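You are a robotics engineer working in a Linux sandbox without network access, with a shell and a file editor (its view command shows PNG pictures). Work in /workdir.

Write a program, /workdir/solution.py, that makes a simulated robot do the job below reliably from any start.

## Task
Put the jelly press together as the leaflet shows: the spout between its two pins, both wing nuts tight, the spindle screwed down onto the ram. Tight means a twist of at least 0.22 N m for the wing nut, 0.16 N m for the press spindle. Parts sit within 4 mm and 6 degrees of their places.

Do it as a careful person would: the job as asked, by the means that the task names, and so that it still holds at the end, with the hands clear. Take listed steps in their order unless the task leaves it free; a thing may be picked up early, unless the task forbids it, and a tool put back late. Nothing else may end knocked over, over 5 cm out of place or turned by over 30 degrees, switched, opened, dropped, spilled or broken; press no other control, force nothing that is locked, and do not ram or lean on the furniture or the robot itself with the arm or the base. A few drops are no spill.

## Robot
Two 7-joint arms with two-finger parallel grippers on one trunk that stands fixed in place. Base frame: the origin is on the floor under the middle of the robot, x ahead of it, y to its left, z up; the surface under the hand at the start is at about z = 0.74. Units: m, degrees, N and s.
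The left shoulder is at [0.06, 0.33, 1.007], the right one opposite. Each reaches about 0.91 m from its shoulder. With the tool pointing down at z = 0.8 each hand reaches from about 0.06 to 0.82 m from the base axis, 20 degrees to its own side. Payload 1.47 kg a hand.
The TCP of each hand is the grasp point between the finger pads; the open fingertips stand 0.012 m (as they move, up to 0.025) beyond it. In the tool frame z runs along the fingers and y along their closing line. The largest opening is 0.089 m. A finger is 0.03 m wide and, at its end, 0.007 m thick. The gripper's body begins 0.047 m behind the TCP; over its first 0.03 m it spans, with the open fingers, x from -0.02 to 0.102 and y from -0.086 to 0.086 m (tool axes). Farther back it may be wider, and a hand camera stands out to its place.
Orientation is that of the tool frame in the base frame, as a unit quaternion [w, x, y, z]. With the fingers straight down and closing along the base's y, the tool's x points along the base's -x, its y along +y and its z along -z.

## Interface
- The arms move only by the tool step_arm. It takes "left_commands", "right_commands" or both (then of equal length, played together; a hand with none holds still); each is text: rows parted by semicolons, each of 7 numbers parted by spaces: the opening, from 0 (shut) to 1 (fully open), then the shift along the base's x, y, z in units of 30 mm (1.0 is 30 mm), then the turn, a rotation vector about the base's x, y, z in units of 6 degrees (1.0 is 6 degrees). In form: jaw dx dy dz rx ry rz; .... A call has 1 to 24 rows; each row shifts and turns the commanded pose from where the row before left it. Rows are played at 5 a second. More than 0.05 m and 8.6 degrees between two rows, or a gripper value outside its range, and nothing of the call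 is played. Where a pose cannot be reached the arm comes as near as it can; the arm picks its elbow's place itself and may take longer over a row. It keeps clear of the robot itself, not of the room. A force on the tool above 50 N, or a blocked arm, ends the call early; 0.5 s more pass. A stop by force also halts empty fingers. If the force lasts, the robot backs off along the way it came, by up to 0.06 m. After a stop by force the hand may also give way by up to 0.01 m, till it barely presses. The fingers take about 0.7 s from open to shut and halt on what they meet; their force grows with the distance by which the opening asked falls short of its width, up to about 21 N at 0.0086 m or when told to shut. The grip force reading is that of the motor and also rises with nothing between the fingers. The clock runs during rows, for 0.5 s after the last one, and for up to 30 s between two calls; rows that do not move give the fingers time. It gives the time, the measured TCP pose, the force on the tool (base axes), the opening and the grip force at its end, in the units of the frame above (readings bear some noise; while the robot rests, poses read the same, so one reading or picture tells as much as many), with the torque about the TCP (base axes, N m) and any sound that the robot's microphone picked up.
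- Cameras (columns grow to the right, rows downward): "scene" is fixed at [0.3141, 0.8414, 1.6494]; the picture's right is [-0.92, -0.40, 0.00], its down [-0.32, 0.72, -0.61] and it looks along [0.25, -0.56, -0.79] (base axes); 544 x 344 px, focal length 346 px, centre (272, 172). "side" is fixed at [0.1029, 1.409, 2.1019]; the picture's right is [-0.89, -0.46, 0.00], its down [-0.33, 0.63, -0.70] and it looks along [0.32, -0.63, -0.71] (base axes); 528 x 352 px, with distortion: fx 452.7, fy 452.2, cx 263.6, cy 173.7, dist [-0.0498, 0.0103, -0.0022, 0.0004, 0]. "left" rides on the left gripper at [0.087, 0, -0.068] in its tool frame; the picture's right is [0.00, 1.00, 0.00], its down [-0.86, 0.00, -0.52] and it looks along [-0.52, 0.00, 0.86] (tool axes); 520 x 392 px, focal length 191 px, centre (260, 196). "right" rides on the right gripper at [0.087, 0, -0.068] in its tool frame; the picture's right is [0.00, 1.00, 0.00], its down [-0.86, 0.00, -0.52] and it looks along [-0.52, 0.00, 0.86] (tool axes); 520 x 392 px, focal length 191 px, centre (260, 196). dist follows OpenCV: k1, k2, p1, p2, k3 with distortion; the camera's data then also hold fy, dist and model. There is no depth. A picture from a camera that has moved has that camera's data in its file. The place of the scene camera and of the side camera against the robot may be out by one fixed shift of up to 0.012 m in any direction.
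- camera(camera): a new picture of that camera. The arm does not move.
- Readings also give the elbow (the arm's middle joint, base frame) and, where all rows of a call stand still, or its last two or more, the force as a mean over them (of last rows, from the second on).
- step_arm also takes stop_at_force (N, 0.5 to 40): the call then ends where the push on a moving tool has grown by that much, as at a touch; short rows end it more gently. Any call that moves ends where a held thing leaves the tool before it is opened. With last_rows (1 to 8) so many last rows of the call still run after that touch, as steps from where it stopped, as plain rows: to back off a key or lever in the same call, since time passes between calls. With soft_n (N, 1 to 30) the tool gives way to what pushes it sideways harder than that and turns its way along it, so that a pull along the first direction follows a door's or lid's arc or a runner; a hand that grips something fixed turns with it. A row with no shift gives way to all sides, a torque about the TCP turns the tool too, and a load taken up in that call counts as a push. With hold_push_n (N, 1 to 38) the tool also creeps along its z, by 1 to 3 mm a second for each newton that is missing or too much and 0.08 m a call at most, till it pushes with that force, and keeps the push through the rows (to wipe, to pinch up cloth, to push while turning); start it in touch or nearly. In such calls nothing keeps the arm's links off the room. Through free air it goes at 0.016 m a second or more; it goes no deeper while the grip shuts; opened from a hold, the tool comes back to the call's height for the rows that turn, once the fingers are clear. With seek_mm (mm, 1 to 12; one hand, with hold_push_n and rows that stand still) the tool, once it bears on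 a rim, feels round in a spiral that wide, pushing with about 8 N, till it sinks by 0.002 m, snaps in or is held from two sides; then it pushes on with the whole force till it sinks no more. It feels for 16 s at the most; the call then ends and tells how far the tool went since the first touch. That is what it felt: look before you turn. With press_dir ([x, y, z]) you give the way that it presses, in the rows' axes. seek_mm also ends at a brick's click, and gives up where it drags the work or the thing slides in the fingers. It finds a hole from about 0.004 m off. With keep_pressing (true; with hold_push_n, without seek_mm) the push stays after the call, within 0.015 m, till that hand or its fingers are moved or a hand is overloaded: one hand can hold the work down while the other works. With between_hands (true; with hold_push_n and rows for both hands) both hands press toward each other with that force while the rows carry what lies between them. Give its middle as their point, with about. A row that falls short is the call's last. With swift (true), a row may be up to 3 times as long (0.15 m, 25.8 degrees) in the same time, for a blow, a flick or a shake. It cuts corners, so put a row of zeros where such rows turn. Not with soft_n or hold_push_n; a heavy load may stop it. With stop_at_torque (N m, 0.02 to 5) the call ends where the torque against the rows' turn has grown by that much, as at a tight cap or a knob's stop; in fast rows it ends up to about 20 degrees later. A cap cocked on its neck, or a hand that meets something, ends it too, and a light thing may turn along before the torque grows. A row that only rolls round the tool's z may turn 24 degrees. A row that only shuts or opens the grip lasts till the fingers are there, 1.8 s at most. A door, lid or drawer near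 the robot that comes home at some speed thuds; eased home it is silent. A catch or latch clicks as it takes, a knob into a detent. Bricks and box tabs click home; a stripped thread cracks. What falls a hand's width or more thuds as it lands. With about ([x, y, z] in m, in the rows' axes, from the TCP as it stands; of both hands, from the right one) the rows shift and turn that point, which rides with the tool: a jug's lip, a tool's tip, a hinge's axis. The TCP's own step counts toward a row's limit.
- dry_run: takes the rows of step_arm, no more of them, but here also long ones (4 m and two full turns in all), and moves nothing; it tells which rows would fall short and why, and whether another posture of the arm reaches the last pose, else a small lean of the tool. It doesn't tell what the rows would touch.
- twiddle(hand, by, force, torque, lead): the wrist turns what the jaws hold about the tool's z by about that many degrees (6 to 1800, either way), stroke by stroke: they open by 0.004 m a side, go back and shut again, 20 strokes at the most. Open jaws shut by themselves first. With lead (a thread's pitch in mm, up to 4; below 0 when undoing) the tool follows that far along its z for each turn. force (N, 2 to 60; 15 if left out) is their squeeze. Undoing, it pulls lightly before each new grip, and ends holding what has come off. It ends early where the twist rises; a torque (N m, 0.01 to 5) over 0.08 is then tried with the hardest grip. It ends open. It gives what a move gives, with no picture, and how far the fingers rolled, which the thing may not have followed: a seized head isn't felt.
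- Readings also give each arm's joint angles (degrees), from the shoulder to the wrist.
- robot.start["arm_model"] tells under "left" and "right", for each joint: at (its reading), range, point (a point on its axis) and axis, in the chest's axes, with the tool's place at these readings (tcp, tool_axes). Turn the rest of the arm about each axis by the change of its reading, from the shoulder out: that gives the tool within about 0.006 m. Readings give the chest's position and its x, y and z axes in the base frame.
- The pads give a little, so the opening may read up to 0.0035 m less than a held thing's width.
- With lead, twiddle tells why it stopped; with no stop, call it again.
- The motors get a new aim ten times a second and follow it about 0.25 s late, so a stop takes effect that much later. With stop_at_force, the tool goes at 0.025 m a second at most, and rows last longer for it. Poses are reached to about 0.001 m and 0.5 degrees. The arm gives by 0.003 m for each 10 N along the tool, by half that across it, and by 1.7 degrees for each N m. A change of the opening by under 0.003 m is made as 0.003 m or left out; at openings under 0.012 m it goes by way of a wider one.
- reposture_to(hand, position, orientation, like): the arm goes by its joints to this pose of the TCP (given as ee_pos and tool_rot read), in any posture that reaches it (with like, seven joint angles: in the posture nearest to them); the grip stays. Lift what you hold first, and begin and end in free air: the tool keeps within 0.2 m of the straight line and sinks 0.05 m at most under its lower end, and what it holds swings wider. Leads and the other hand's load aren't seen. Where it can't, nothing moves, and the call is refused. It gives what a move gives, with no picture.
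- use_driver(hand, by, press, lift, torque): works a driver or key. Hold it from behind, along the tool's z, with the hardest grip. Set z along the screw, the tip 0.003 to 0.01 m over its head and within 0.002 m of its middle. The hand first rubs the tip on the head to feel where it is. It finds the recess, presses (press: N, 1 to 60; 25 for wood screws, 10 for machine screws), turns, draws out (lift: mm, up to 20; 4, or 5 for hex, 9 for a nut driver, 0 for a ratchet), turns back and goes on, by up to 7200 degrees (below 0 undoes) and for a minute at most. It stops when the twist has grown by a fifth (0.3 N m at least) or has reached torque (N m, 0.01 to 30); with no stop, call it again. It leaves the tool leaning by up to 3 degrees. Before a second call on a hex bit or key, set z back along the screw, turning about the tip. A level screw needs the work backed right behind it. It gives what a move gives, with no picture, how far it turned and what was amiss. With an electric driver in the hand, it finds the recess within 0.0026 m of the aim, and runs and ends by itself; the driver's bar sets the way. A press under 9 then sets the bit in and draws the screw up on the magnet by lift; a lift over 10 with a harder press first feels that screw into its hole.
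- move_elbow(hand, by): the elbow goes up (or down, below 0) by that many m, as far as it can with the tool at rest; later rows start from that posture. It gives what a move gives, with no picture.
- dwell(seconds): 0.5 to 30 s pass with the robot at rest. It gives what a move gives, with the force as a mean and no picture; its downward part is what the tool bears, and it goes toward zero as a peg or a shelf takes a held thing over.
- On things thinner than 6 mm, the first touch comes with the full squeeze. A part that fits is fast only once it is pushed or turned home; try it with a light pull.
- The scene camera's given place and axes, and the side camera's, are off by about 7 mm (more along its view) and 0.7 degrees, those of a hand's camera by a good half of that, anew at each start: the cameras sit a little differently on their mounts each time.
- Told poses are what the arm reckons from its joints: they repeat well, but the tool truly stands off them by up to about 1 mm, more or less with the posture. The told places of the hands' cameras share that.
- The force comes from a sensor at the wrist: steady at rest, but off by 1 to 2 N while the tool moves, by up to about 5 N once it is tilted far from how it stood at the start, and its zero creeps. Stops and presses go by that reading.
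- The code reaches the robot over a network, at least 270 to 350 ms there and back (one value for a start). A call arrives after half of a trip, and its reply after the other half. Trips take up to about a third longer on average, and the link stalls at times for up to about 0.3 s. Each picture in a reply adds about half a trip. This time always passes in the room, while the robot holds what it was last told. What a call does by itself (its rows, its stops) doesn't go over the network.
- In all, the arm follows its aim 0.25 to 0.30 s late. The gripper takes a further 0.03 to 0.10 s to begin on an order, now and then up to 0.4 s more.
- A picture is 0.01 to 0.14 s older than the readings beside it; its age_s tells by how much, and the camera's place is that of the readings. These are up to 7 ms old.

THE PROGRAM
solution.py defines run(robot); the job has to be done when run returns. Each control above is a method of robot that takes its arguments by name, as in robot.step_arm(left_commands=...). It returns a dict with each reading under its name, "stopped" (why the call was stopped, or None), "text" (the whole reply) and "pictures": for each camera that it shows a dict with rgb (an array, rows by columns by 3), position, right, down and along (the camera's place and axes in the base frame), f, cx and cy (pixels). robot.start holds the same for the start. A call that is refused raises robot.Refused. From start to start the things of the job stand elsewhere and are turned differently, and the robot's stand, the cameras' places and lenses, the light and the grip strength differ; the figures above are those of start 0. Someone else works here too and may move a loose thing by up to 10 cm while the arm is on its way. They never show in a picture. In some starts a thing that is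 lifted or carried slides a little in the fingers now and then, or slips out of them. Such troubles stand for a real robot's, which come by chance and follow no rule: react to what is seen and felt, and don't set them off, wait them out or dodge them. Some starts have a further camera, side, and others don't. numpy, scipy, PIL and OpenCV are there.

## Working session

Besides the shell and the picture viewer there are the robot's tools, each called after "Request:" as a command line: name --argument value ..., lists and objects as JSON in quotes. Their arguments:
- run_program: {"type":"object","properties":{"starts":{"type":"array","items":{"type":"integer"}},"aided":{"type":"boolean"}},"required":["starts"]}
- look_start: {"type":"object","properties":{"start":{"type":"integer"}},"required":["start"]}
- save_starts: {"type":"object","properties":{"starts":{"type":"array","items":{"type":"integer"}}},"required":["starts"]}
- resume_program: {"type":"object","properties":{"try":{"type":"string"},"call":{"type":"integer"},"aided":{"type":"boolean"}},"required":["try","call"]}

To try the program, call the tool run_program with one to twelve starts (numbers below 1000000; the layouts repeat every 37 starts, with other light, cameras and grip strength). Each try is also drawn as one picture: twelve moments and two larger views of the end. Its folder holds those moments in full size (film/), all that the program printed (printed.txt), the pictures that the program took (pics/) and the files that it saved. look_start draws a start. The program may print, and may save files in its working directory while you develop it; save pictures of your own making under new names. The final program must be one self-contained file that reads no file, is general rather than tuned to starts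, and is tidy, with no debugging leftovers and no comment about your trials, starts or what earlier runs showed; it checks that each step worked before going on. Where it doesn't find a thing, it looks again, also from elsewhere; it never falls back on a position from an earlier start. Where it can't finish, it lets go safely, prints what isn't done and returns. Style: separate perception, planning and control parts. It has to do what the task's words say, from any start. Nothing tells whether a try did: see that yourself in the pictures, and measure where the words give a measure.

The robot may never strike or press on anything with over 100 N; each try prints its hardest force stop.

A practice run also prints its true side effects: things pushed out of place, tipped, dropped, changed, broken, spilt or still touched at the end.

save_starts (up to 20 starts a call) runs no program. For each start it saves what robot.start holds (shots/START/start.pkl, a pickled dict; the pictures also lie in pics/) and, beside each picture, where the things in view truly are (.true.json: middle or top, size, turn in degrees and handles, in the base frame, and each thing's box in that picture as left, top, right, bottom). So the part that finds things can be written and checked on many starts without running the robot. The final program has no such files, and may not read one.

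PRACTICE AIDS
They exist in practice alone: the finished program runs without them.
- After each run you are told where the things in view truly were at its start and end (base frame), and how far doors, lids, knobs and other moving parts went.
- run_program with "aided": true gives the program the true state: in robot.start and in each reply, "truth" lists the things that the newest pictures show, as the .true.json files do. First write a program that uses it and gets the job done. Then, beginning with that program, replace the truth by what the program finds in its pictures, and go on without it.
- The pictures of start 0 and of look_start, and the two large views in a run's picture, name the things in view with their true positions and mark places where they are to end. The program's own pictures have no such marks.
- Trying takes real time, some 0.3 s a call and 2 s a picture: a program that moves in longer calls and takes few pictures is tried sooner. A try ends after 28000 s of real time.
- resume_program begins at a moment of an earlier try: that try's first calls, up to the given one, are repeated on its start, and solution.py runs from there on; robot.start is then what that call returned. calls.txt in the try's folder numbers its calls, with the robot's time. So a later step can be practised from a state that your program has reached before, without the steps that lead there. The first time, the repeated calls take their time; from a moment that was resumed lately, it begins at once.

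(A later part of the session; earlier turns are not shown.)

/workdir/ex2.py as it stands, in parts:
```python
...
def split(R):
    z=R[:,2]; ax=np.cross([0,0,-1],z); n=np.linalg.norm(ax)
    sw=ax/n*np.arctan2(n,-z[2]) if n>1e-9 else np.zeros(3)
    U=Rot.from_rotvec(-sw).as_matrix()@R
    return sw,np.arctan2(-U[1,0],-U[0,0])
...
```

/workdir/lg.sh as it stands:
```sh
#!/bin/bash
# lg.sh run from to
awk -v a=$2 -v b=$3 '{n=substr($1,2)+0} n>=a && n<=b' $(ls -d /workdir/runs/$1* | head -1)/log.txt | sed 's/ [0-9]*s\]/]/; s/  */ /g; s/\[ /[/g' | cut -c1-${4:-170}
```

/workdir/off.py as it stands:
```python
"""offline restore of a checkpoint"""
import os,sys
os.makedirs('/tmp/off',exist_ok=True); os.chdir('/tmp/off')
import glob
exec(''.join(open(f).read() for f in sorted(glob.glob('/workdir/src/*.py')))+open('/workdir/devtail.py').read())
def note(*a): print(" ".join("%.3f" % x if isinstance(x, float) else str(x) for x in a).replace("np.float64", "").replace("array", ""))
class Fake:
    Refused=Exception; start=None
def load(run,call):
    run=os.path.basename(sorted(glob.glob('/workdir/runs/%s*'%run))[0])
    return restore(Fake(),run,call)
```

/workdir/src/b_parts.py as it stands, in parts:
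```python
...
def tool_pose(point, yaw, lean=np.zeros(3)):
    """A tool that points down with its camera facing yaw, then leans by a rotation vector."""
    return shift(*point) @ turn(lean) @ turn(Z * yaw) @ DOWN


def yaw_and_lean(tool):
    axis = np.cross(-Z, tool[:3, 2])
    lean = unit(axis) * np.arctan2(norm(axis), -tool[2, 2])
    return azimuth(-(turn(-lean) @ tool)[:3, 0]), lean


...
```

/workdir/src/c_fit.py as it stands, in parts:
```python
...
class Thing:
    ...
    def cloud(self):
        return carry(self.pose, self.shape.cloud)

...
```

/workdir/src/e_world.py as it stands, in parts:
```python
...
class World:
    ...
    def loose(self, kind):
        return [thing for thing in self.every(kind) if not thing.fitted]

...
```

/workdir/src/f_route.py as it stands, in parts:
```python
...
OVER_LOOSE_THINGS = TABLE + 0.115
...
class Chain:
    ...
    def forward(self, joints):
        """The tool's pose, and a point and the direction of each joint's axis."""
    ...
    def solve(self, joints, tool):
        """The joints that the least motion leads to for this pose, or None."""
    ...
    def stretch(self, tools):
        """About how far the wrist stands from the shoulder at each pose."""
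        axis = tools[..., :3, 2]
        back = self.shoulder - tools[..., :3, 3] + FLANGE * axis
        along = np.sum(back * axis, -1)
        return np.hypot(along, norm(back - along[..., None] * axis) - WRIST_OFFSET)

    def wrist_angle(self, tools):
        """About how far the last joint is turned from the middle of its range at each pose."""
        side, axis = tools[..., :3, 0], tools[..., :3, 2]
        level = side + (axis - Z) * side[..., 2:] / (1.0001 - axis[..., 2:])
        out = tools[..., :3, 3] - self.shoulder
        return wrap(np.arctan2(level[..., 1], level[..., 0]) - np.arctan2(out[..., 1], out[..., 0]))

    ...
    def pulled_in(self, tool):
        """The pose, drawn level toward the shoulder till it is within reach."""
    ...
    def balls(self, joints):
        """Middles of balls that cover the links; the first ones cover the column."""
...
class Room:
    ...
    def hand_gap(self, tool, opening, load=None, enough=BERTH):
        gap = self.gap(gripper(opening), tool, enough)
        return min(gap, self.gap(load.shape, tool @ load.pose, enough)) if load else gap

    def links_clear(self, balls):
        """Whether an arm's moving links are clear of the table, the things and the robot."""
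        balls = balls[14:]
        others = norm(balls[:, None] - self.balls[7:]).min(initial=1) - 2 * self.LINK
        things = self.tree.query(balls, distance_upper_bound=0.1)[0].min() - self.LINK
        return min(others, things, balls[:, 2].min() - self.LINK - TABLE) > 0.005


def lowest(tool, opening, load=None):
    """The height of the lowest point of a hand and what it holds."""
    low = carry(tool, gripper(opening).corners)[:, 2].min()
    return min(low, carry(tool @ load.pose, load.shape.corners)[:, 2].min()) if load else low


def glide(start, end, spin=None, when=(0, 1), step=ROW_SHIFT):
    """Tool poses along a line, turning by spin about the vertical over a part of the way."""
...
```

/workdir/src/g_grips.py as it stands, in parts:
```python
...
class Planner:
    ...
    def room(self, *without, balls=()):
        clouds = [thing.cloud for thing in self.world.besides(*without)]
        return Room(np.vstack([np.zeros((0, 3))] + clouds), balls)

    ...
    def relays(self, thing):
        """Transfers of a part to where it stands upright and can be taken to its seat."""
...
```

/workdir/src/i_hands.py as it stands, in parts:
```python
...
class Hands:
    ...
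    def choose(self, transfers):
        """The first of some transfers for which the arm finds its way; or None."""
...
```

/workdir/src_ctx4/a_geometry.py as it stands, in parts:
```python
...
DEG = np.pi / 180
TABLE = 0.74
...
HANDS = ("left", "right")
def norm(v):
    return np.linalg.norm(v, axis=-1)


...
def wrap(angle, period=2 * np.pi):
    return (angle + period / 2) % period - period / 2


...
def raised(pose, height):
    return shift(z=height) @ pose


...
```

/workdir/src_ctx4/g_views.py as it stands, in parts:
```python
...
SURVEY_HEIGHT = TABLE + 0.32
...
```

Request:
run_program --starts '[38,42,44,46]' --aided true

```text
start 38: the program ran to its end; ended at 675 s after 281 calls; force stops 0; side effects: none; picture: runs/021_start38/film.png
truly, at the start (base frame, m): jelly press stand middle [0.665, 0.3, 0.835], turned -90.0 degrees; juice pan middle [0.519, 0.651, 0.75], turned -150.0 degrees; socket ring middle [0.76, 0.533, 0.749], turned -82.0 degrees; oak stave middle [0.438, -0.04, 0.787], turned 76.0 degrees; oak stave middle [0.515, 0.175, 0.787], turned 36.0 degrees; oak stave middle [0.806, 0.26, 0.787], turned 75.0 degrees; oak stave middle [0.485, -0.197, 0.787], turned -150.0 degrees; oak stave middle [0.602, 0.144, 0.787], turned -3.0 degrees; oak stave middle [0.681, 0.008, 0.787], turned 157.0 degrees; oak stave middle [0.432, 0.146, 0.787], turned 61.0 degrees; oak stave middle [0.702, -0.036, 0.787], turned 158.0 degrees; oak stave middle [0.683, 0.133, 0.787], turned -175.0 degrees; basket hoop middle [0.815, 0.052, 0.748], turned -95.0 degrees; wooden ram middle [0.749, 0.697, 0.788], turned -39.0 degrees; press yoke middle [0.462, 0.316, 0.751], turned -88.0 degrees; thick washer middle [0.601, -0.1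, 0.758], turned -90.0 degrees
truly, at the end (base frame, m): jelly press stand middle [0.665, 0.3, 0.835], turned -90.0 degrees; juice pan middle [0.651, 0.299, 0.782], turned -90.0 degrees; socket ring middle [0.664, 0.301, 0.785], turned 71.0 degrees; oak stave middle [0.693, 0.349, 0.827], turned -29.0 degrees; oak stave middle [0.655, 0.355, 0.827], turned -169.0 degrees; oak stave middle [0.806, 0.26, 0.787], turned 75.0 degrees; oak stave middle [0.622, 0.336, 0.827], turned -129.0 degrees; oak stave middle [0.656, 0.245, 0.827], turned 170.0 degrees; oak stave middle [0.623, 0.264, 0.827], turned -49.0 degrees; oak stave middle [0.694, 0.252, 0.827], turned 30.0 degrees; oak stave middle [0.702, -0.036, 0.787], turned 158.0 degrees; oak stave middle [0.718, 0.32, 0.827], turned -70.0 degrees; basket hoop middle [0.815, 0.052, 0.748], turned -95.0 degrees; wooden ram middle [0.749, 0.697, 0.788], turned -39.0 degrees; press yoke middle [0.462, 0.316, 0.751], turned -88.0 degrees; thick washer middle [0.601, -0.1, 0.758], turned -90.0 degrees
Not done: the left hand finds no clear way

start 42: the program ran to its end; ended at 952 s after 441 calls; force stops 0; side effects: none; picture: runs/021_start42/film.png
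truly, at the start (base frame, m): jelly press stand middle [0.565, 0.25, 0.835], turned -87.0 degrees; juice pan middle [0.435, 0.605, 0.75], turned 12.0 degrees; socket ring middle [0.656, 0.484, 0.749], turned -86.0 degrees; oak stave middle [0.333, 0.143, 0.787], turned 83.0 degrees; oak stave middle [0.333, 0.03, 0.787], turned -86.0 degrees; oak stave middle [0.334, 0.091, 0.787], turned -90.0 degrees; oak stave middle [0.37, -0.234, 0.787], turned -29.0 degrees; oak stave middle [0.336, -0.127, 0.787], turned 173.0 degrees; oak stave middle [0.716, 0.155, 0.787], turned 168.0 degrees; oak stave middle [0.544, -0.298, 0.787], turned -98.0 degrees; oak stave middle [0.389, 0.113, 0.787], turned -137.0 degrees; oak stave middle [0.732, 0.317, 0.787], turned 89.0 degrees; basket hoop middle [0.652, 0.02, 0.748], turned -3.0 degrees; wooden ram middle [0.814, 0.627, 0.788], turned -61.0 degrees; press yoke middle [0.382, 0.297, 0.751], turned -91.0 degrees; thick washer middle [0.501, -0.15, 0.758], turned -90.0 degrees
truly, at the end (base frame, m): jelly press stand middle [0.565, 0.25, 0.835], turned -87.0 degrees; juice pan middle [0.551, 0.249, 0.782], turned -87.0 degrees; socket ring middle [0.564, 0.251, 0.785], turned 73.0 degrees; oak stave middle [0.591, 0.299, 0.828], turned 153.0 degrees; oak stave middle [0.521, 0.283, 0.827], turned -127.0 degrees; oak stave middle [0.524, 0.212, 0.828], turned -47.0 degrees; oak stave middle [0.617, 0.272, 0.827], turned -67.0 degrees; oak stave middle [0.619, 0.234, 0.827], turned -107.0 degrees; oak stave middle [0.559, 0.195, 0.827], turned -7.0 degrees; oak stave middle [0.51, 0.247, 0.827], turned 93.0 degrees; oak stave middle [0.553, 0.304, 0.827], turned 13.0 degrees; oak stave middle [0.596, 0.203, 0.827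], turned 33.0 degrees; basket hoop middle [0.566, 0.252, 0.865], turned -7.0 degrees; wooden ram middle [0.565, 0.25, 0.842], turned 122.0 degrees; press yoke middle [0.565, 0.25, 0.911], turned 93.0 degrees; thick washer middle [0.57, 0.138, 0.918], turned -175.0 degrees
Not done: the right hand finds no clear way

start 44: the program ran to its end; ended at 736 s after 312 calls; force stops 0; side effects: none; picture: runs/021_start44/film.png
truly, at the start (base frame, m): jelly press stand middle [0.608, 0.321, 0.835], turned 88.0 degrees; juice pan middle [0.431, 0.668, 0.75], turned 119.0 degrees; socket ring middle [0.674, 0.574, 0.749], turned 16.0 degrees; oak stave middle [0.387, -0.182, 0.787], turned -171.0 degrees; oak stave middle [0.806, -0.013, 0.787], turned 99.0 degrees; oak stave middle [0.5, 0.078, 0.795], turned -96.0 degrees; oak stave middle [0.47, 0.175, 0.787], turned 106.0 degrees; oak stave middle [0.346, 0.033, 0.787], turned -94.0 degrees; oak stave middle [0.441, 0.22, 0.787], turned -174.0 degrees; oak stave middle [0.704, -0.126, 0.787], turned 79.0 degrees; oak stave middle [0.441, -0.009, 0.795], turned -96.0 degrees; oak stave middle [0.374, 0.167, 0.787], turned -83.0 degrees; basket hoop middle [0.637, 0.082, 0.748], turned -78.0 degrees; wooden ram middle [0.735, 0.785, 0.788], turned 96.0 degrees; press yoke middle [0.349, 0.336, 0.751], turned 82.0 degrees; thick washer middle [0.466, -0.108, 0.758], turned -93.0 degrees
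truly, at the end (base frame, m): jelly press stand middle [0.608, 0.321, 0.835], turned 88.0 degrees; juice pan middle [0.624, 0.32, 0.782], turned 89.0 degrees; socket ring middle [0.609, 0.323, 0.785], turned 9.0 degrees; oak stave middle [0.557, 0.341, 0.827], turned -111.0 degrees; oak stave middle [0.556, 0.303, 0.827], turned -71.0 degrees; oak stave middle [0.58, 0.273, 0.827], turned -31.0 degrees; oak stave middle [0.618, 0.266, 0.827], turned 9.0 degrees; oak stave middle [0.651, 0.284, 0.827], turned 49.0 degrees; oak stave middle [0.62, 0.376, 0.827], turned 169.0 degrees; oak stave middle [0.411, -0.25, 0.787], turned 160.0 degrees; oak stave middle [0.652, 0.356, 0.827], turned -51.0 degrees; oak stave middle [0.582, 0.37, 0.827], turned 29.0 degrees; basket hoop middle [0.637, 0.082, 0.748], turned -78.0 degrees; wooden ram middle [0.735, 0.785, 0.788], turned 96.0 degrees; press yoke middle [0.349, 0.336, 0.751], turned 82.0 degrees; thick washer middle [0.466, -0.108, 0.758], turned -93.0 degrees
Not done: the right hand finds no clear way

start 46: the program ran to its end; ended at 916 s after 411 calls; force stops 0; side effects: none; picture: runs/021_start46/film.png
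truly, at the start (base frame, m): jelly press stand middle [0.597, 0.175, 0.835], turned -95.0 degrees; juice pan middle [0.467, 0.481, 0.75], turned 66.0 degrees; socket ring middle [0.75, 0.463, 0.749], turned 74.0 degrees; oak stave middle [0.577, -0.15, 0.787], turned 82.0 degrees; oak stave middle [0.402, 0.031, 0.787], turned 154.0 degrees; oak stave middle [0.564, -0.005, 0.787], turned 1.0 degrees; oak stave middle [0.724, -0.242, 0.787], turned -13.0 degrees; oak stave middle [0.499, -0.193, 0.787], turned 178.0 degrees; oak stave middle [0.56, -0.34, 0.787], turned 142.0 degrees; oak stave middle [0.497, -0.368, 0.787], turned 148.0 degrees; oak stave middle [0.438, -0.345, 0.787], turned -177.0 degrees; oak stave middle [0.747, 0.037, 0.787], turned -66.0 degrees; basket hoop middle [0.673, -0.085, 0.748], turned -176.0 degrees; wooden ram middle [0.818, 0.64, 0.788], turned 51.0 degrees; press yoke middle [0.41, 0.187, 0.751], turned 104.0 degrees; thick washer middle [0.551, -0.25, 0.758], turned -90.0 degrees
truly, at the end (base frame, m): jelly press stand middle [0.597, 0.175, 0.835], turned -95.0 degrees; juice pan middle [0.583, 0.176, 0.782], turned -96.0 degrees; socket ring middle [0.599, 0.175, 0.785], turned -56.0 degrees; oak stave middle [0.631, 0.22, 0.827], turned -36.0 degrees; oak stave middle [0.582, 0.12, 0.827], turned -16.0 degrees; oak stave middle [0.594, 0.23, 0.827], turned -176.0 degrees; oak stave middle [0.551, 0.143, 0.827], turned 124.0 degrees; oak stave middle [0.62, 0.123, 0.827], turned -155.0 degrees; oak stave middle [0.648, 0.15, 0.827], turned 64.0 degrees; oak stave middle [0.559, 0.214, 0.827], turned -136.0 degrees; oak stave middle [0.652, 0.188, 0.827], turned -75.0 degrees; oak stave middle [0.542, 0.18, 0.827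], turned 85.0 degrees; basket hoop middle [0.597, 0.172, 0.865], turned -176.0 degrees; wooden ram middle [0.818, 0.64, 0.788], turned 51.0 degrees; press yoke middle [0.41, 0.187, 0.751], turned 104.0 degrees; thick washer middle [0.551, -0.25, 0.758], turned -90.0 degrees
Not done: no way to move the ram
```

```bash
cd /workdir; cat > sm.sh <<'EOF'
#!/bin/bash
# sm.sh run [pattern]
for r in /workdir/runs/$1*; do echo "== $(basename $r) $(tail -1 $r/calls.txt)"; grep -E "${2:-SEATED|LOST|TROUBLE|MOVED|NOT CONF|RELAY|found nut}" $r/log.txt | sed 's/ [0-9]*s\]/]/; s/  */ /g; s/\[ /[/g' | python3 -c "
import sys,re
for l in sys.stdin: print(re.sub(r'(\d\.\d\d)\d+',r'\1',l.rstrip())[:${3:-120}])"; done
EOF
chmod +x sm.sh; ./sm.sh 021 "LOST|TROUBLE|MOVED|NOT CONF|RELAY|found nut|SEATED (pan|ring|hoop|ram|yoke|washer)"; for r in runs/021*; do grep -E "LEFT" $r/log.txt | awk '{printf "%.1f ", $4}'; echo; done
```

```text
== 021_start38 281 674.6 s camera
[43] inhand pan 0.32 0.69 [-1.2 0.8 2. ] [-1.2 0.4 -0.5] MOVED
[56] SEATED pan True [-0.64 0.45 0.52] [0.02 -0.05 0.01]
[80] SEATED ring True [-0.22 -0.70 0.06] [-0.06 -0.04 -0.16]
[113] inhand stave 0.49 0.53 [-0. -0. -1.6] [0. -0. -0.] MOVED
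[159] LOST the stave slipped out of the fingers
[237] RELAY to [0.56 0.46 0.74] 160.00
[281] RELAY to [0.71 0.53 0.74 ] 120.00
[281] TROUBLE the left hand finds no clear way
== 021_start42 441 951.3 s camera
[46] inhand pan 0.35 0.61 [-0.9 -0.6 2.5] [1.3 0.2 0.4] MOVED
[60] SEATED pan True [-1.15 0.40 0.05] [0.06 0.00 -0.19]
[84] SEATED ring True [0.20 -0.49 0.04] [0.08 -0.08 0.19]
[185] inhand stave 0.68 0.73 [-0. -0. -2.] [0. -0. -0.] MOVED
[264] RELAY to [0.39 -0.26 0.74 ] 160.00
[333] SEATED hoop True [-0.11 -0.38 -0.42 ] [-0.11 -0.17 0.74]
[333] RELAY to [0.69 0.56 0.74 ] 20.00
[377] SEATED ram True [1.54 -0.55 1.92] [-1.78 -0.83 -0.96]
[406] SEATED yoke True [-0.62 -0.59 0.89] [0.24 0.21 -0.08 ]
[428] SEATED washer True [1.09 -0.53 0.51] [0.20 0.45 0.03]
[432] LOST the washer is not where it was
[441] TROUBLE the right hand finds no clear way
== 021_start44 312 735.8 s step_arm
[46] inhand pan 0.46 0.66 [-0.9 -0.2 1.1] [1.1 -0.2 0.9] MOVED
[60] SEATED pan True [0.85 -0.35 0.48] [0.12 -0.22 0.24]
[82] SEATED ring True [0.56 0.12 0.39] [-0.00 -0.11 0.19]
[99] inhand stave 0.49 0.58 [0. 0. 2.6] [-0. 0. 0.] MOVED
[237] inhand stave 0.55 0.60 [-0. 0.1 4. ] [0. -0. 0.] MOVED
[242] RELAY to [0.46 0.2 0.74] 100.00
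[278] inhand stave 0.46 0.51 [-0. 0.1 2.1] [0. 0. 0.] MOVED
[289] RELAY to [0.41 -0.25 0.74] 160.00
[312] TROUBLE the right hand finds no clear way
== 021_start46 411 915.6 s camera
[46] inhand pan 0.31 0.57 [-1.1 -0.6 2.6] [1.5 -0.3 0.6] MOVED
[60] SEATED pan True [-0.48 0.59 0.29] [0.12 -0.10 -0.41]
[84] SEATED ring True [0.76 0.34 0.05] [-0.03 -0.12 0.22]
[142] inhand stave 0.48 0.56 [-0. -0. 2.6] [0. 0. -0.] MOVED
[165] inhand stave 0.36 0.51 [0. -0. 5.9] [0. 0. -0.] MOVED
[201] RELAY to [0.48 0.02 0.74 ] -60.00
[248] RELAY to [0.51 0.02 0.74 ] -80.00
[297] RELAY to [0.48 0.02 0.74 ] 160.00
[345] RELAY to [0.73 0.32 0.74 ] 180.00
[411] SEATED hoop True [-0.24 -0.28 -0.57] [-0.04 0.26 -0.12 ]
[411] TROUBLE no way to move the ram
-0.3 0.3 -0.1 0.7 -0.3 2.9 -0.2 -0.2 -0.2 -0.3 
0.3 -0.2 0.2 -0.2 -0.1 0.0 2.3 -0.3 -0.0 0.1 -0.1 -0.6 0.6 0.2 0.2 30.3 29.8 0.6 -0.2 
0.8 1.0 -2.6 13.5 1.3 0.2 -0.2 -0.2 -0.6 -2.4 0.4 -0.6 -0.8 
-0.4 0.2 -0.2 -0.1 0.3 0.5 -0.4 -0.9 0.3 -0.2 0.4 -0.0 0.6 0.2 0.9 -0.7 
```

```bash
cd /workdir; export OMP_NUM_THREADS=1; ./lg.sh 021_start38 278 281 | cut -c1-150; ./lg.sh 021_start44 305 312 | cut -c1-150;  ./lg.sh 021_start42 424 441 | cut -c1-170; ./lg.sh 021_start46 411 411 | cut -c1-150 | head; ls runs/021_start44/ck_* runs/021_start42/ck_4*
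```

```text
[278] . l 17x[0. 0. -21.5 0. 0. 0. ] {'stop_at_force': 4} p [718. 320.1 859.4] F [-0.2, -0.1, 0.5] T [-0.09, -0.07, -0.01] w12.1 g28 stopped in row 17
[278] LEFT -0.288
[279] . l 3x[0. 0. 0. 0. 0. 0.] p [718. 320.1 859.4] F [-0.4, 0.3, 0.1] T [-0.06, -0.04, -0.01] w20.7 g0 
[280] . l 9x[0. 0. 51.1 0. 0. 0. ] p [718.5 320.2 910.3] F [-0.6, 0.3, 0.1] T [-0.06, -0.08, -0.02] w20.7 g0 
[281] confirm stave 0.380 [-0.097 -0.036 0.001] 0.440 [-0.641 0.378 -0.279] [-0.848 -0.266 0.602]
[281] SEATED stave True [-0.313 0.002 -0.278] [-0.038 -0.521 0.507]
[281] CHECKPOINT stave
[281] no route for left stave there [0.8 0.261 0.848] 166.245 35.000
[281] no route for left stave there [0.8 0.261 0.848] 166.245 35.000
[281] no route for left stave there [0.8 0.261 0.848] 166.245 35.000
[281] no route for left stave there [0.8 0.261 0.848] 166.245 35.000
[281] no route for left stave there [0.8 0.261 0.848] 166.245 35.000
[281] RELAY to [0.71 0.535 0.74 ] 120.000
[281] TAKE left stave [0.806 0.259 0.788] lean 35.000 width 0.031 opening 0.053
[281] TROUBLE the left hand finds no clear way
[305] truth-belief(tool axes) stave [1.3 0.4 -1.3] tilt 0 0.000
[305] inhand stave 0.720 0.730 [-0. 0. -0.] [-0. -0. 0.] 
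[305] off [0.006 0.197 20.023] [0.026 -0.013 0.097]
[306] . r 3x[0. 0.2 0. 0. -0. -0.1] p [410. -249.6 840.7] F [-0.2, 0.2, 0.1] T [-0.02, -0.03, 0.0] w12.0 g28 
[307] . r 6x[-0.1 0.2 -16.1 0. -0.1 -0. ] {'stop_at_force': 4} p [410.2 -249.6 824.7] F [-0.3, 0.2, -0.1] T [-0.03, -0.04, 0.01] w12.0 g27 
[308] truth-belief(tool axes) stave [0.9 -0.3 -0.9] tilt 0 0.000
[308] inhand stave 0.730 0.730 [-0. 0. -0.] [-0. -0. 0.] 
[308] off [-0.33 -0.261 4.386] [-0.231 0.286 0.055]
[309] . r 3x[0.1 0. -0.4 -0.1 0.3 -0.1] {'stop_at_force': 4} p [410.4 -249.6 824.8] F [-0.4, -0.1, -0.3] T [0.01, -0.05, 0.0] w12.0 g28 
[310] . r 8x[0. 0. -8.5 0. 0. 0. ] {'stop_at_force': 4} p [410. -249.5 819.5] F [-0.4, -0.2, -0.2] T [0.05, -0.05, 0.0] w12.0 g28 stopped in row 6 (ri
[310] LEFT -0.816
[311] . r 3x[0. 0. 0. 0. 0. 0.] p [410. -249.5 819.5] F [-0.4, -0.3, 0.1] T [0.05, -0.06, 0.0] w20.7 g0 
[312] . r 9x[0. 0. 50. 0. 0. 0.] p [410. -249.7 868.9] F [0.0, 0.0, -0.1] T [0.0, 0.0, 0.0] w20.7 g0 
[312] CHECKPOINT stave
[312] TROUBLE the right hand finds no clear way
[424] . l 3x[-0.2 -0.3 0.2 0.3 0. 0.1] {'stop_at_force': 4} p [570.5 138.3 959.5] F [0.1, 0.1, 0.0] T [-0.01, 0.0, 0.0] w21.6 g28 
[425] . l 12x[0. 0. -14.8 0. 0. 0. ] {'stop_at_force': 4} p [569.9 137.7 944.4] F [-0.1, -0.1, 0.2] T [0.02, -0.02, 0.01] w21.6 g28 
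[425] LEFT -0.247
[426] . l 3x[0. 0. 0. 0. 0. 0.] p [570. 137.7 944.5] F [-0.1, -0.2, 0.1] T [0.05, -0.03, 0.01] w30.8 g0 
[427] . l 4x[0. 0. 12.5 0. 0. 0. ] p [570.3 138. 957.3] F [0.0, -0.1, 0.0] T [0.03, -0.02, -0.01] w30.8 g0 
[428] confirm washer 0.510 [0.007 -0.037 -0.006] 0.580 [0.071 -0.875 0.511] [0.437 -0.404 0.062]
[428] SEATED washer True [1.099 -0.532 0.511] [0.203 0.457 0.038]
[428] CHECKPOINT washer
[428] TAKE left washer [0.543 -0.15 0.758] lean 0.000 width 0.022 opening 0.044
[429] . l 19x[-27.4 -287.3 20. -0.6 -0.3 117.8] p [542.9 -150.1 976.8] F [0.0, -0.2, 0.0] T [0.05, -0.02, 0.0] w43.5 g0 
[430] confirm washer 0.850 [-0.298 0.035 0. ] 0.850 [-0.503 0.058 0.017] [0. 0. 0.]
[431] . l 13x[0.1 0.1 -182.3 -0.1 0.2 0.2] p [543.1 -149.8 794.9] F [0.5, -0.3, 0.3] T [0.05, 0.06, 0.0] w43.5 g0 
[432] confirm washer 0.000 [0. 0. 0.] 0.000 [0. 0. 0.] [0. 0. 0.]
[432] LOST the washer is not where it was
[433] . l 22x[-10.4 0.4 184.7 0.1 0.1 -90.1] p [532.4 -149.3 980.2] F [0.3, -0.2, 0.2] T [0.02, 0.02, 0.0] w88.3 g0 
[434] . l 14x[-9.3 -0.7 -0.6 -0.2 -0.1 -90.2] p [523.7 -148.9 979.9] F [0.2, 0.0, -0.1] T [0.01, 0.0, -0.01] w88.3 g0 
[436] . l 22x[-175.8 538.4 100.1 0.3 -0. 99. ] p [347.1 389.6 1079.9] F [0.3, 0.4, -0.1] T [-0.03, 0.05, 0.0] w88.3 g0 
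[437] . l 7x[-46.8 160.5 0.1 0.2 0. 31. ] p [300.6 549.4 1079.6] F [0.2, 0.0, 0.1] T [0.01, 0.01, -0.01] w88.3 g0 
[438] . r 21x[253. 417.6 -100. 0. -0.3 10.3] p [552.9 -133.6 979.1] F [-0.2, -0.1, 0.1] T [0.03, 0.01, -0.01] w88.8 g0 
[440] . r 19x[-0. -33.7 0.6 -0. 0.2 -120.3] p [552.5 -167.2 980.6] F [-0.5, -0.2, 0.3] T [0.04, -0.03, 0.0] w88.8 g0 
[441] found washer [((0.82), ([0.543, -0.15 , 0.758]), 0)]
[441] CHECKPOINT washer
[441] TROUBLE the right hand finds no clear way
[411] confirm hoop 0.380 [-0.143 0.099 -0.027] 0.510 [-0.434 0.177 -0.553] [-0.057 0.539 -0.128]
[411] SEATED hoop True [-0.246 -0.283 -0.572] [-0.043 0.267 -0.12 ]
[411] CHECKPOINT ram
[411] no route for left ram there [0.811 0.64 0.835] -165.000 35.000
[411] no route for left ram there [0.811 0.64 0.835] -165.000 35.000
[411] no route for left ram there [0.811 0.64 0.835] -165.000 35.000
[411] no route for left ram there [0.811 0.64 0.835] -165.000 35.000
[411] no route for left ram there [0.811 0.64 0.835] -165.000 35.000
[411] no route for left ram there [0.811 0.64 0.835] -165.000 35.000
[411] no route for left ram there [0.812 0.638 0.835] -150.000 35.000
runs/021_start42/ck_406.pkl
runs/021_start42/ck_428.pkl
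runs/021_start42/ck_441.pkl
runs/021_start44/ck_104.pkl
runs/021_start44/ck_129.pkl
runs/021_start44/ck_151.pkl
runs/021_start44/ck_173.pkl
runs/021_start44/ck_195.pkl
runs/021_start44/ck_218.pkl
runs/021_start44/ck_242.pkl
runs/021_start44/ck_264.pkl
runs/021_start44/ck_289.pkl
runs/021_start44/ck_312.pkl
runs/021_start44/ck_37.pkl
runs/021_start44/ck_60.pkl
runs/021_start44/ck_82.pkl
```

```bash
cd /workdir; export OMP_NUM_THREADS=1; cat > q.py <<'EOF'
from off import *
import off
def why(chain, joints, start, goal, room, opening, load=None):
    def column(foot, height):
        line = glide(foot, raised(foot, height - foot[2, 3]), step=0.02)
        return [foot] + [chain.pulled_in(pose) for pose in line]
    def gap(poses): return min(room.hand_gap(pose, opening, load) for pose in poses)
    print('ends',[room.hand_gap(e,opening,load) for e in (start,goal)],'wrist',[chain.wrist_angle(e)/DEG for e in (start,goal)],'stretch',chain.stretch(goal),np.degrees(joints))
    base = max(end[2, 3] + max(0, OVER_LOOSE_THINGS - lowest(end, opening, load)) for end in (start, goal))
    spin = wrap(yaw_and_lean(goal)[0] - yaw_and_lean(start)[0])
    for height in base + np.array([0, 0.045, 0.1]):
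        up, down = column(start, height), column(goal, height)[::-1]
        print('h %.3f up %.4f down %.4f'%(height,gap(up),gap(down)))
        for way, when in itertools.product((spin, spin - np.copysign(2 * np.pi, spin)), ((0, 1),)):
            across = [chain.pulled_in(pose) for pose in glide(up[-1], down[0], way, when)]
            j=joints; msg='ok'; P=up[1:] + across + down[1:]
            for i,pose in enumerate(P):
                k=chain.solve(j,pose)
                if k is None: msg='ik %d/%d %s'%(i,len(P),np.degrees(j).round()); break
                if not room.links_clear(chain.balls(k)):
                    b=chain.balls(k)[14:]; msg='links %d/%d %.3f %.3f %.3f'%(i,len(P),norm(b[:,None]-room.balls[7:]).min(initial=1)-.12,room.tree.query(b)[0].min()-.06,b[:,2].min()-.06-TABLE); break
                j=k
            print('   way %.0f gap %.4f low %.3f'%(way/DEG,gap(across),min(lowest(p,opening,load) for p in across)),msg)
if __name__=='__main__':
  for run,c in (('021_start44',312),('021_start42',441)):
    job=load(run,c); arm=job.arms['right']; side=-1
    why(arm.chain,arm.joints,arm.tool,tool_pose((0.3, side * 0.55, SURVEY_HEIGHT + 0.02), side * 130 * DEG),job.room(arm),arm.opening)
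  print(np.degrees(arm.chain.limits).T)
  job=load('021_start38',281); w=job.world; arm=job.arms['left']
  for th in w.loose('stave'):
    plan=job.choose(job.planner.relays(th))
    if plan: break
  take=plan[0]; above = th.cloud[:, 2].max() + 0.012 - lowest(th.pose @ take.grip.pose, take.opening)
  why(arm.chain,arm.joints,arm.tool,arm.chain.pulled_in(raised(th.pose@take.grip.pose,above)),job.room(arm),take.opening)
  job=load('021_start46',411); w=job.world; arm=job.arms['left']; th=w.loose('ram')[0]
  take=next(iter(job.planner.relays(th)))[0]
  why(arm.chain,arm.joints,arm.tool,th.pose@take.grip.pose,job.room(arm,th),take.opening)
EOF
cp q.py why.py; python q.py | grep -v "no route"
```

```text
ends [np.float64(0.008742838886263916), 0.02] wrist [np.float64(-33.184135833843335), np.float64(92.51152766151186)] stretch 0.4058262431407895 [ 133.    23.9 -120.4  146.4   27.1   49.9   12.2]
h 1.080 up 0.0087 down 0.0200
   way 70 gap 0.0200 low 1.055 ik 18/22 [ 143.   35. -172.  129.    5.   85.  -60.]
   way -290 gap 0.0200 low 1.055 ik 41/51 [  68.   63. -137.  125.   39.  106.  167.]
h 1.125 up 0.0087 down 0.0200
   way 70 gap 0.0200 low 1.100 ik 19/26 [ 143.   34. -168.  120.    6.   93.  -49.]
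   way -290 gap 0.0200 low 1.100 ik 43/55 [  66.   60. -139.  116.   37.  111.  168.]
h 1.180 up 0.0087 down 0.0200
   way 70 gap 0.0200 low 1.155 ik 22/32 [ 142.   30. -168.  109.    6.  101.  -49.]
   way -290 gap 0.0200 low 1.155 ik 46/61 [  64.   53. -141.  105.   34.  117.  170.]
ends [0.02, 0.02] wrist [np.float64(-78.55240377853099), np.float64(92.5223413477523)] stretch 0.4057728417041812 [ 149.1  -14.3 -125.7  103.7  -12.3   68.3   87.4]
h 1.080 up 0.0200 down 0.0200
   way 110 gap 0.0200 low 1.068 ik 17/21 [ 141.   31. -170.  126.    5.   84.  -59.]
   way -250 gap 0.0200 low 1.068 ik 23/39 [ 123.   31. -143.  120.   18.   86.  171.]
h 1.125 up 0.0200 down 0.0200
   way 110 gap 0.0200 low 1.113 ik 20/26 [ 139.   29. -170.  118.    5.   91.  -60.]
   way -250 gap 0.0200 low 1.113 ik 25/44 [ 125.   28. -144.  111.   16.   92.  167.]
h 1.180 up 0.0200 down 0.0200
   way 110 gap 0.0200 low 1.168 ik 23/31 [ 135.   26. -171.  106.    4.  100.  -72.]
   way -250 gap 0.0200 low 1.168 ik 27/49 [ 127.   23. -146.   99.   13.  100.  170.]
[[-175. -116. -175.   -3. -175.  -95. -175.]
 [ 175.  118.  175.  181.  175.  178.  175.]]
ends [np.float64(0.015228024290650604), np.float64(0.008721427111968286)] wrist [np.float64(-68.79264936434387), np.float64(-8.402560596866664)] stretch 0.5416090572525329 [-153.7  -49.6  135.2   65.1   33.    77.6  -84.1]
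h 0.910 up 0.0152 down 0.0059
   way 56 gap 0.0059 low 0.880 ok
   way -304 gap 0.0057 low 0.874 ik 13/44 [-158.  -41.  150.   75.   25.   60. -170.]
h 0.955 up 0.0152 down 0.0055
   way 56 gap 0.0190 low 0.925 ok
   way -304 gap 0.0168 low 0.919 ik 15/49 [-158.  -40.  149.   70.   24.   66. -169.]
h 1.010 up 0.0152 down 0.0067
   way 56 gap 0.0200 low 0.980 ok
   way -304 gap 0.0200 low 0.974 ik 17/53 [-159.  -40.  147.   61.   24.   75. -167.]
ends [0.02, 0.02] wrist [np.float64(-122.6420524630566), np.float64(-7.384312651411848)] stretch 0.6099512691220604 [-122.9  -12.6  132.7  114.7   11.8   56.2 -131.2]
h 0.918 up 0.0200 down 0.0200
   way 150 gap 0.0079 low 0.884 ik 20/27 [-171.  -56.  130.   69.   60.   45.  -49.]
   way -210 gap -0.0053 low 0.882 ik 5/34 [-132.  -15.  135.  113.   12.   51. -168.]
h 0.963 up 0.0200 down 0.0200
   way 150 gap 0.0130 low 0.929 ik 22/31 [-171.  -53.  128.   67.   57.   49.  -46.]
   way -210 gap 0.0072 low 0.927 ik 7/38 [-130.  -11.  132.  109.    9.   58. -166.]
h 1.018 up 0.0200 down 0.0200
   way 150 gap 0.0200 low 0.984 ik 23/36 [-169.  -48.  126.   66.   51.   55.  -49.]
   way -210 gap 0.0200 low 0.982 ik 9/43 [-128.   -9.  131.  103.    6.   66. -164.]
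```

```bash
cd /workdir; export OMP_NUM_THREADS=1; cat > q.py <<'EOF'
from off import *
for run in ('021_start46','021_start44'):
  for f in sorted(glob.glob(f'/workdir/runs/{run}/ck_*'),key=lambda f:int(f.split('_')[-1][:-4])):
    st=pickle.load(open(f,'rb'))['start']
    print(f.split('_')[-1],*[(h[0],np.round(st[h+'_joint angles']).astype(int).tolist(),np.round(st[h+'_elbow'],2).tolist()) for h in HANDS if h=='left' or run.endswith('44')])
job=load('021_start46',411)
for a in job.arms.values(): print(a.chain.axes[0],a.chain.shoulder); print(a.chain.forward(np.zeros(7))[1:])
EOF
python q.py | cut -c1-170
```

```text
36.pkl ('l', [-3, 50, 74, 54, -49, 102, -115], [0.29, 0.29, 1.18])
60.pkl ('l', [-18, 63, 63, 72, -54, 77, -72], [0.33, 0.37, 1.12])
84.pkl ('l', [-29, 53, 60, 88, -49, 67, -35], [0.3, 0.41, 1.16])
107.pkl ('l', [-16, 28, 45, 99, -22, 63, 111], [0.23, 0.34, 1.25])
131.pkl ('l', [-27, 22, 42, 105, -17, 60, 117], [0.21, 0.36, 1.26])
153.pkl ('l', [-18, 37, 51, 89, -31, 68, 64], [0.27, 0.36, 1.22])
176.pkl ('l', [-35, 39, 60, 93, -36, 70, -2], [0.25, 0.41, 1.22])
201.pkl ('l', [-138, 62, 134, 122, -41, 106, -47], [-0.09, 0.52, 1.18])
224.pkl ('l', [-138, 62, 134, 122, -41, 106, -47], [-0.09, 0.52, 1.18])
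248.pkl ('l', [-125, -16, 134, 112, 14, 57, -133], [0.16, 0.26, 1.28])
272.pkl ('l', [-153, 49, 137, 123, -31, 96, -58], [-0.1, 0.45, 1.23])
297.pkl ('l', [-126, -43, 127, 82, 35, 73, 62], [0.23, 0.17, 1.2])
321.pkl ('l', [-131, 68, 134, 121, -45, 111, -42], [-0.08, 0.55, 1.15])
345.pkl ('l', [-138, -36, 141, 85, 24, 68, -76], [0.23, 0.22, 1.22])
366.pkl ('l', [-138, -45, 128, 93, 50, 44, -28], [0.26, 0.21, 1.19])
388.pkl ('l', [-94, -40, 98, 112, 42, 69, 73], [0.13, 0.14, 1.23])
411.pkl ('l', [-123, -13, 133, 115, 12, 56, -131], [0.15, 0.27, 1.28])
37.pkl ('l', [-39, 33, 16, 58, -8, 91, 49], [0.22, 0.45, 1.23]) ('r', [7, -39, -34, 125, -21, 88, -70], [-0.08, -0.38, 1.26])
60.pkl ('l', [-32, 44, 36, 86, -26, 60, -40], [0.28, 0.43, 1.19]) ('r', [7, -39, -34, 125, -21, 88, -70], [-0.08, -0.38, 1.26])
82.pkl ('l', [-30, 23, 28, 114, -14, 46, 34], [0.21, 0.39, 1.26]) ('r', [7, -39, -34, 125, -21, 88, -70], [-0.08, -0.38, 1.26])
104.pkl ('l', [-31, 23, 31, 100, -14, 60, -96], [0.21, 0.39, 1.26]) ('r', [7, -39, -34, 125, -21, 88, -70], [-0.08, -0.38, 1.26])
129.pkl ('l', [-23, 24, 34, 100, -14, 61, -65], [0.22, 0.36, 1.26]) ('r', [7, -39, -34, 125, -21, 88, -70], [-0.08, -0.38, 1.26])
151.pkl ('l', [-39, 17, 38, 109, -12, 59, 33], [0.18, 0.38, 1.27]) ('r', [7, -39, -34, 125, -21, 88, -70], [-0.08, -0.38, 1.26])
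173.pkl ('l', [-36, 19, 47, 109, -16, 59, -13], [0.19, 0.38, 1.27]) ('r', [7, -39, -34, 125, -21, 88, -70], [-0.08, -0.38, 1.26])
195.pkl ('l', [-38, 34, 46, 90, -26, 67, -38], [0.24, 0.42, 1.23]) ('r', [7, -39, -34, 125, -21, 88, -70], [-0.08, -0.38, 1.26])
218.pkl ('l', [-128, -48, 112, 88, 45, 75, 27], [0.24, 0.18, 1.19]) ('r', [7, -39, -34, 125, -21, 88, -70], [-0.08, -0.38, 1.26])
242.pkl ('l', [-125, -17, 120, 116, 18, 56, -126], [0.16, 0.27, 1.28]) ('r', [7, -39, -34, 125, -21, 88, -70], [-0.08, -0.38, 1.26])
264.pkl ('l', [-154, 50, 137, 124, -31, 96, -59], [-0.1, 0.45, 1.23]) ('r', [76, 31, -20, 104, -58, 28, 100], [0.12, -0.15, 1.23])
289.pkl ('l', [-129, -13, 129, 116, 13, 56, 103], [0.16, 0.28, 1.28]) ('r', [55, -73, -44, 120, -48, 116, -37], [-0.06, -0.57, 1.13])
312.pkl ('l', [-128, 70, 135, 121, -46, 113, -40], [-0.07, 0.56, 1.14]) ('r', [133, 24, -120, 146, 27, 50, 12], [0.03, -0.23, 1.29])
[ 0.  0. -1.] [0.06  0.33  1.007]
(array([[ 0.06 ,  0.33 ,  1.007],
       [ 0.06 ,  0.33 ,  1.007],
       [ 0.06 ,  0.33 ,  1.3  ],
       [ 0.112,  0.33 ,  1.3  ],
       [ 0.035,  0.33 ,  1.642],
       [ 0.035,  0.33 ,  1.642],
       [-0.041,  0.33 ,  1.739]]), array([[ 0.,  0., -1.],
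       [ 0.,  1., -0.],
       [-0., -0., -1.],
       [ 0.,  1.,  0.],
       [-0., -0., -1.],
       [ 0.,  1.,  0.],
       [-0.,  0., -1.]]))
[0. 0. 1.] [ 0.06  -0.33   1.007]
(array([[ 0.06 , -0.33 ,  1.007],
       [ 0.06 , -0.33 ,  1.007],
       [ 0.06 , -0.33 ,  1.3  ],
       [ 0.112, -0.33 ,  1.3  ],
       [ 0.035, -0.33 ,  1.642],
       [ 0.035, -0.33 ,  1.642],
       [-0.041, -0.33 ,  1.739]]), array([[ 0.,  0.,  1.],
       [ 0.,  1.,  0.],
       [-0.,  0.,  1.],
       [ 0.,  1., -0.],
       [-0., -0.,  1.],
       [-0.,  1., -0.],
       [-0., -0.,  1.]]))
```

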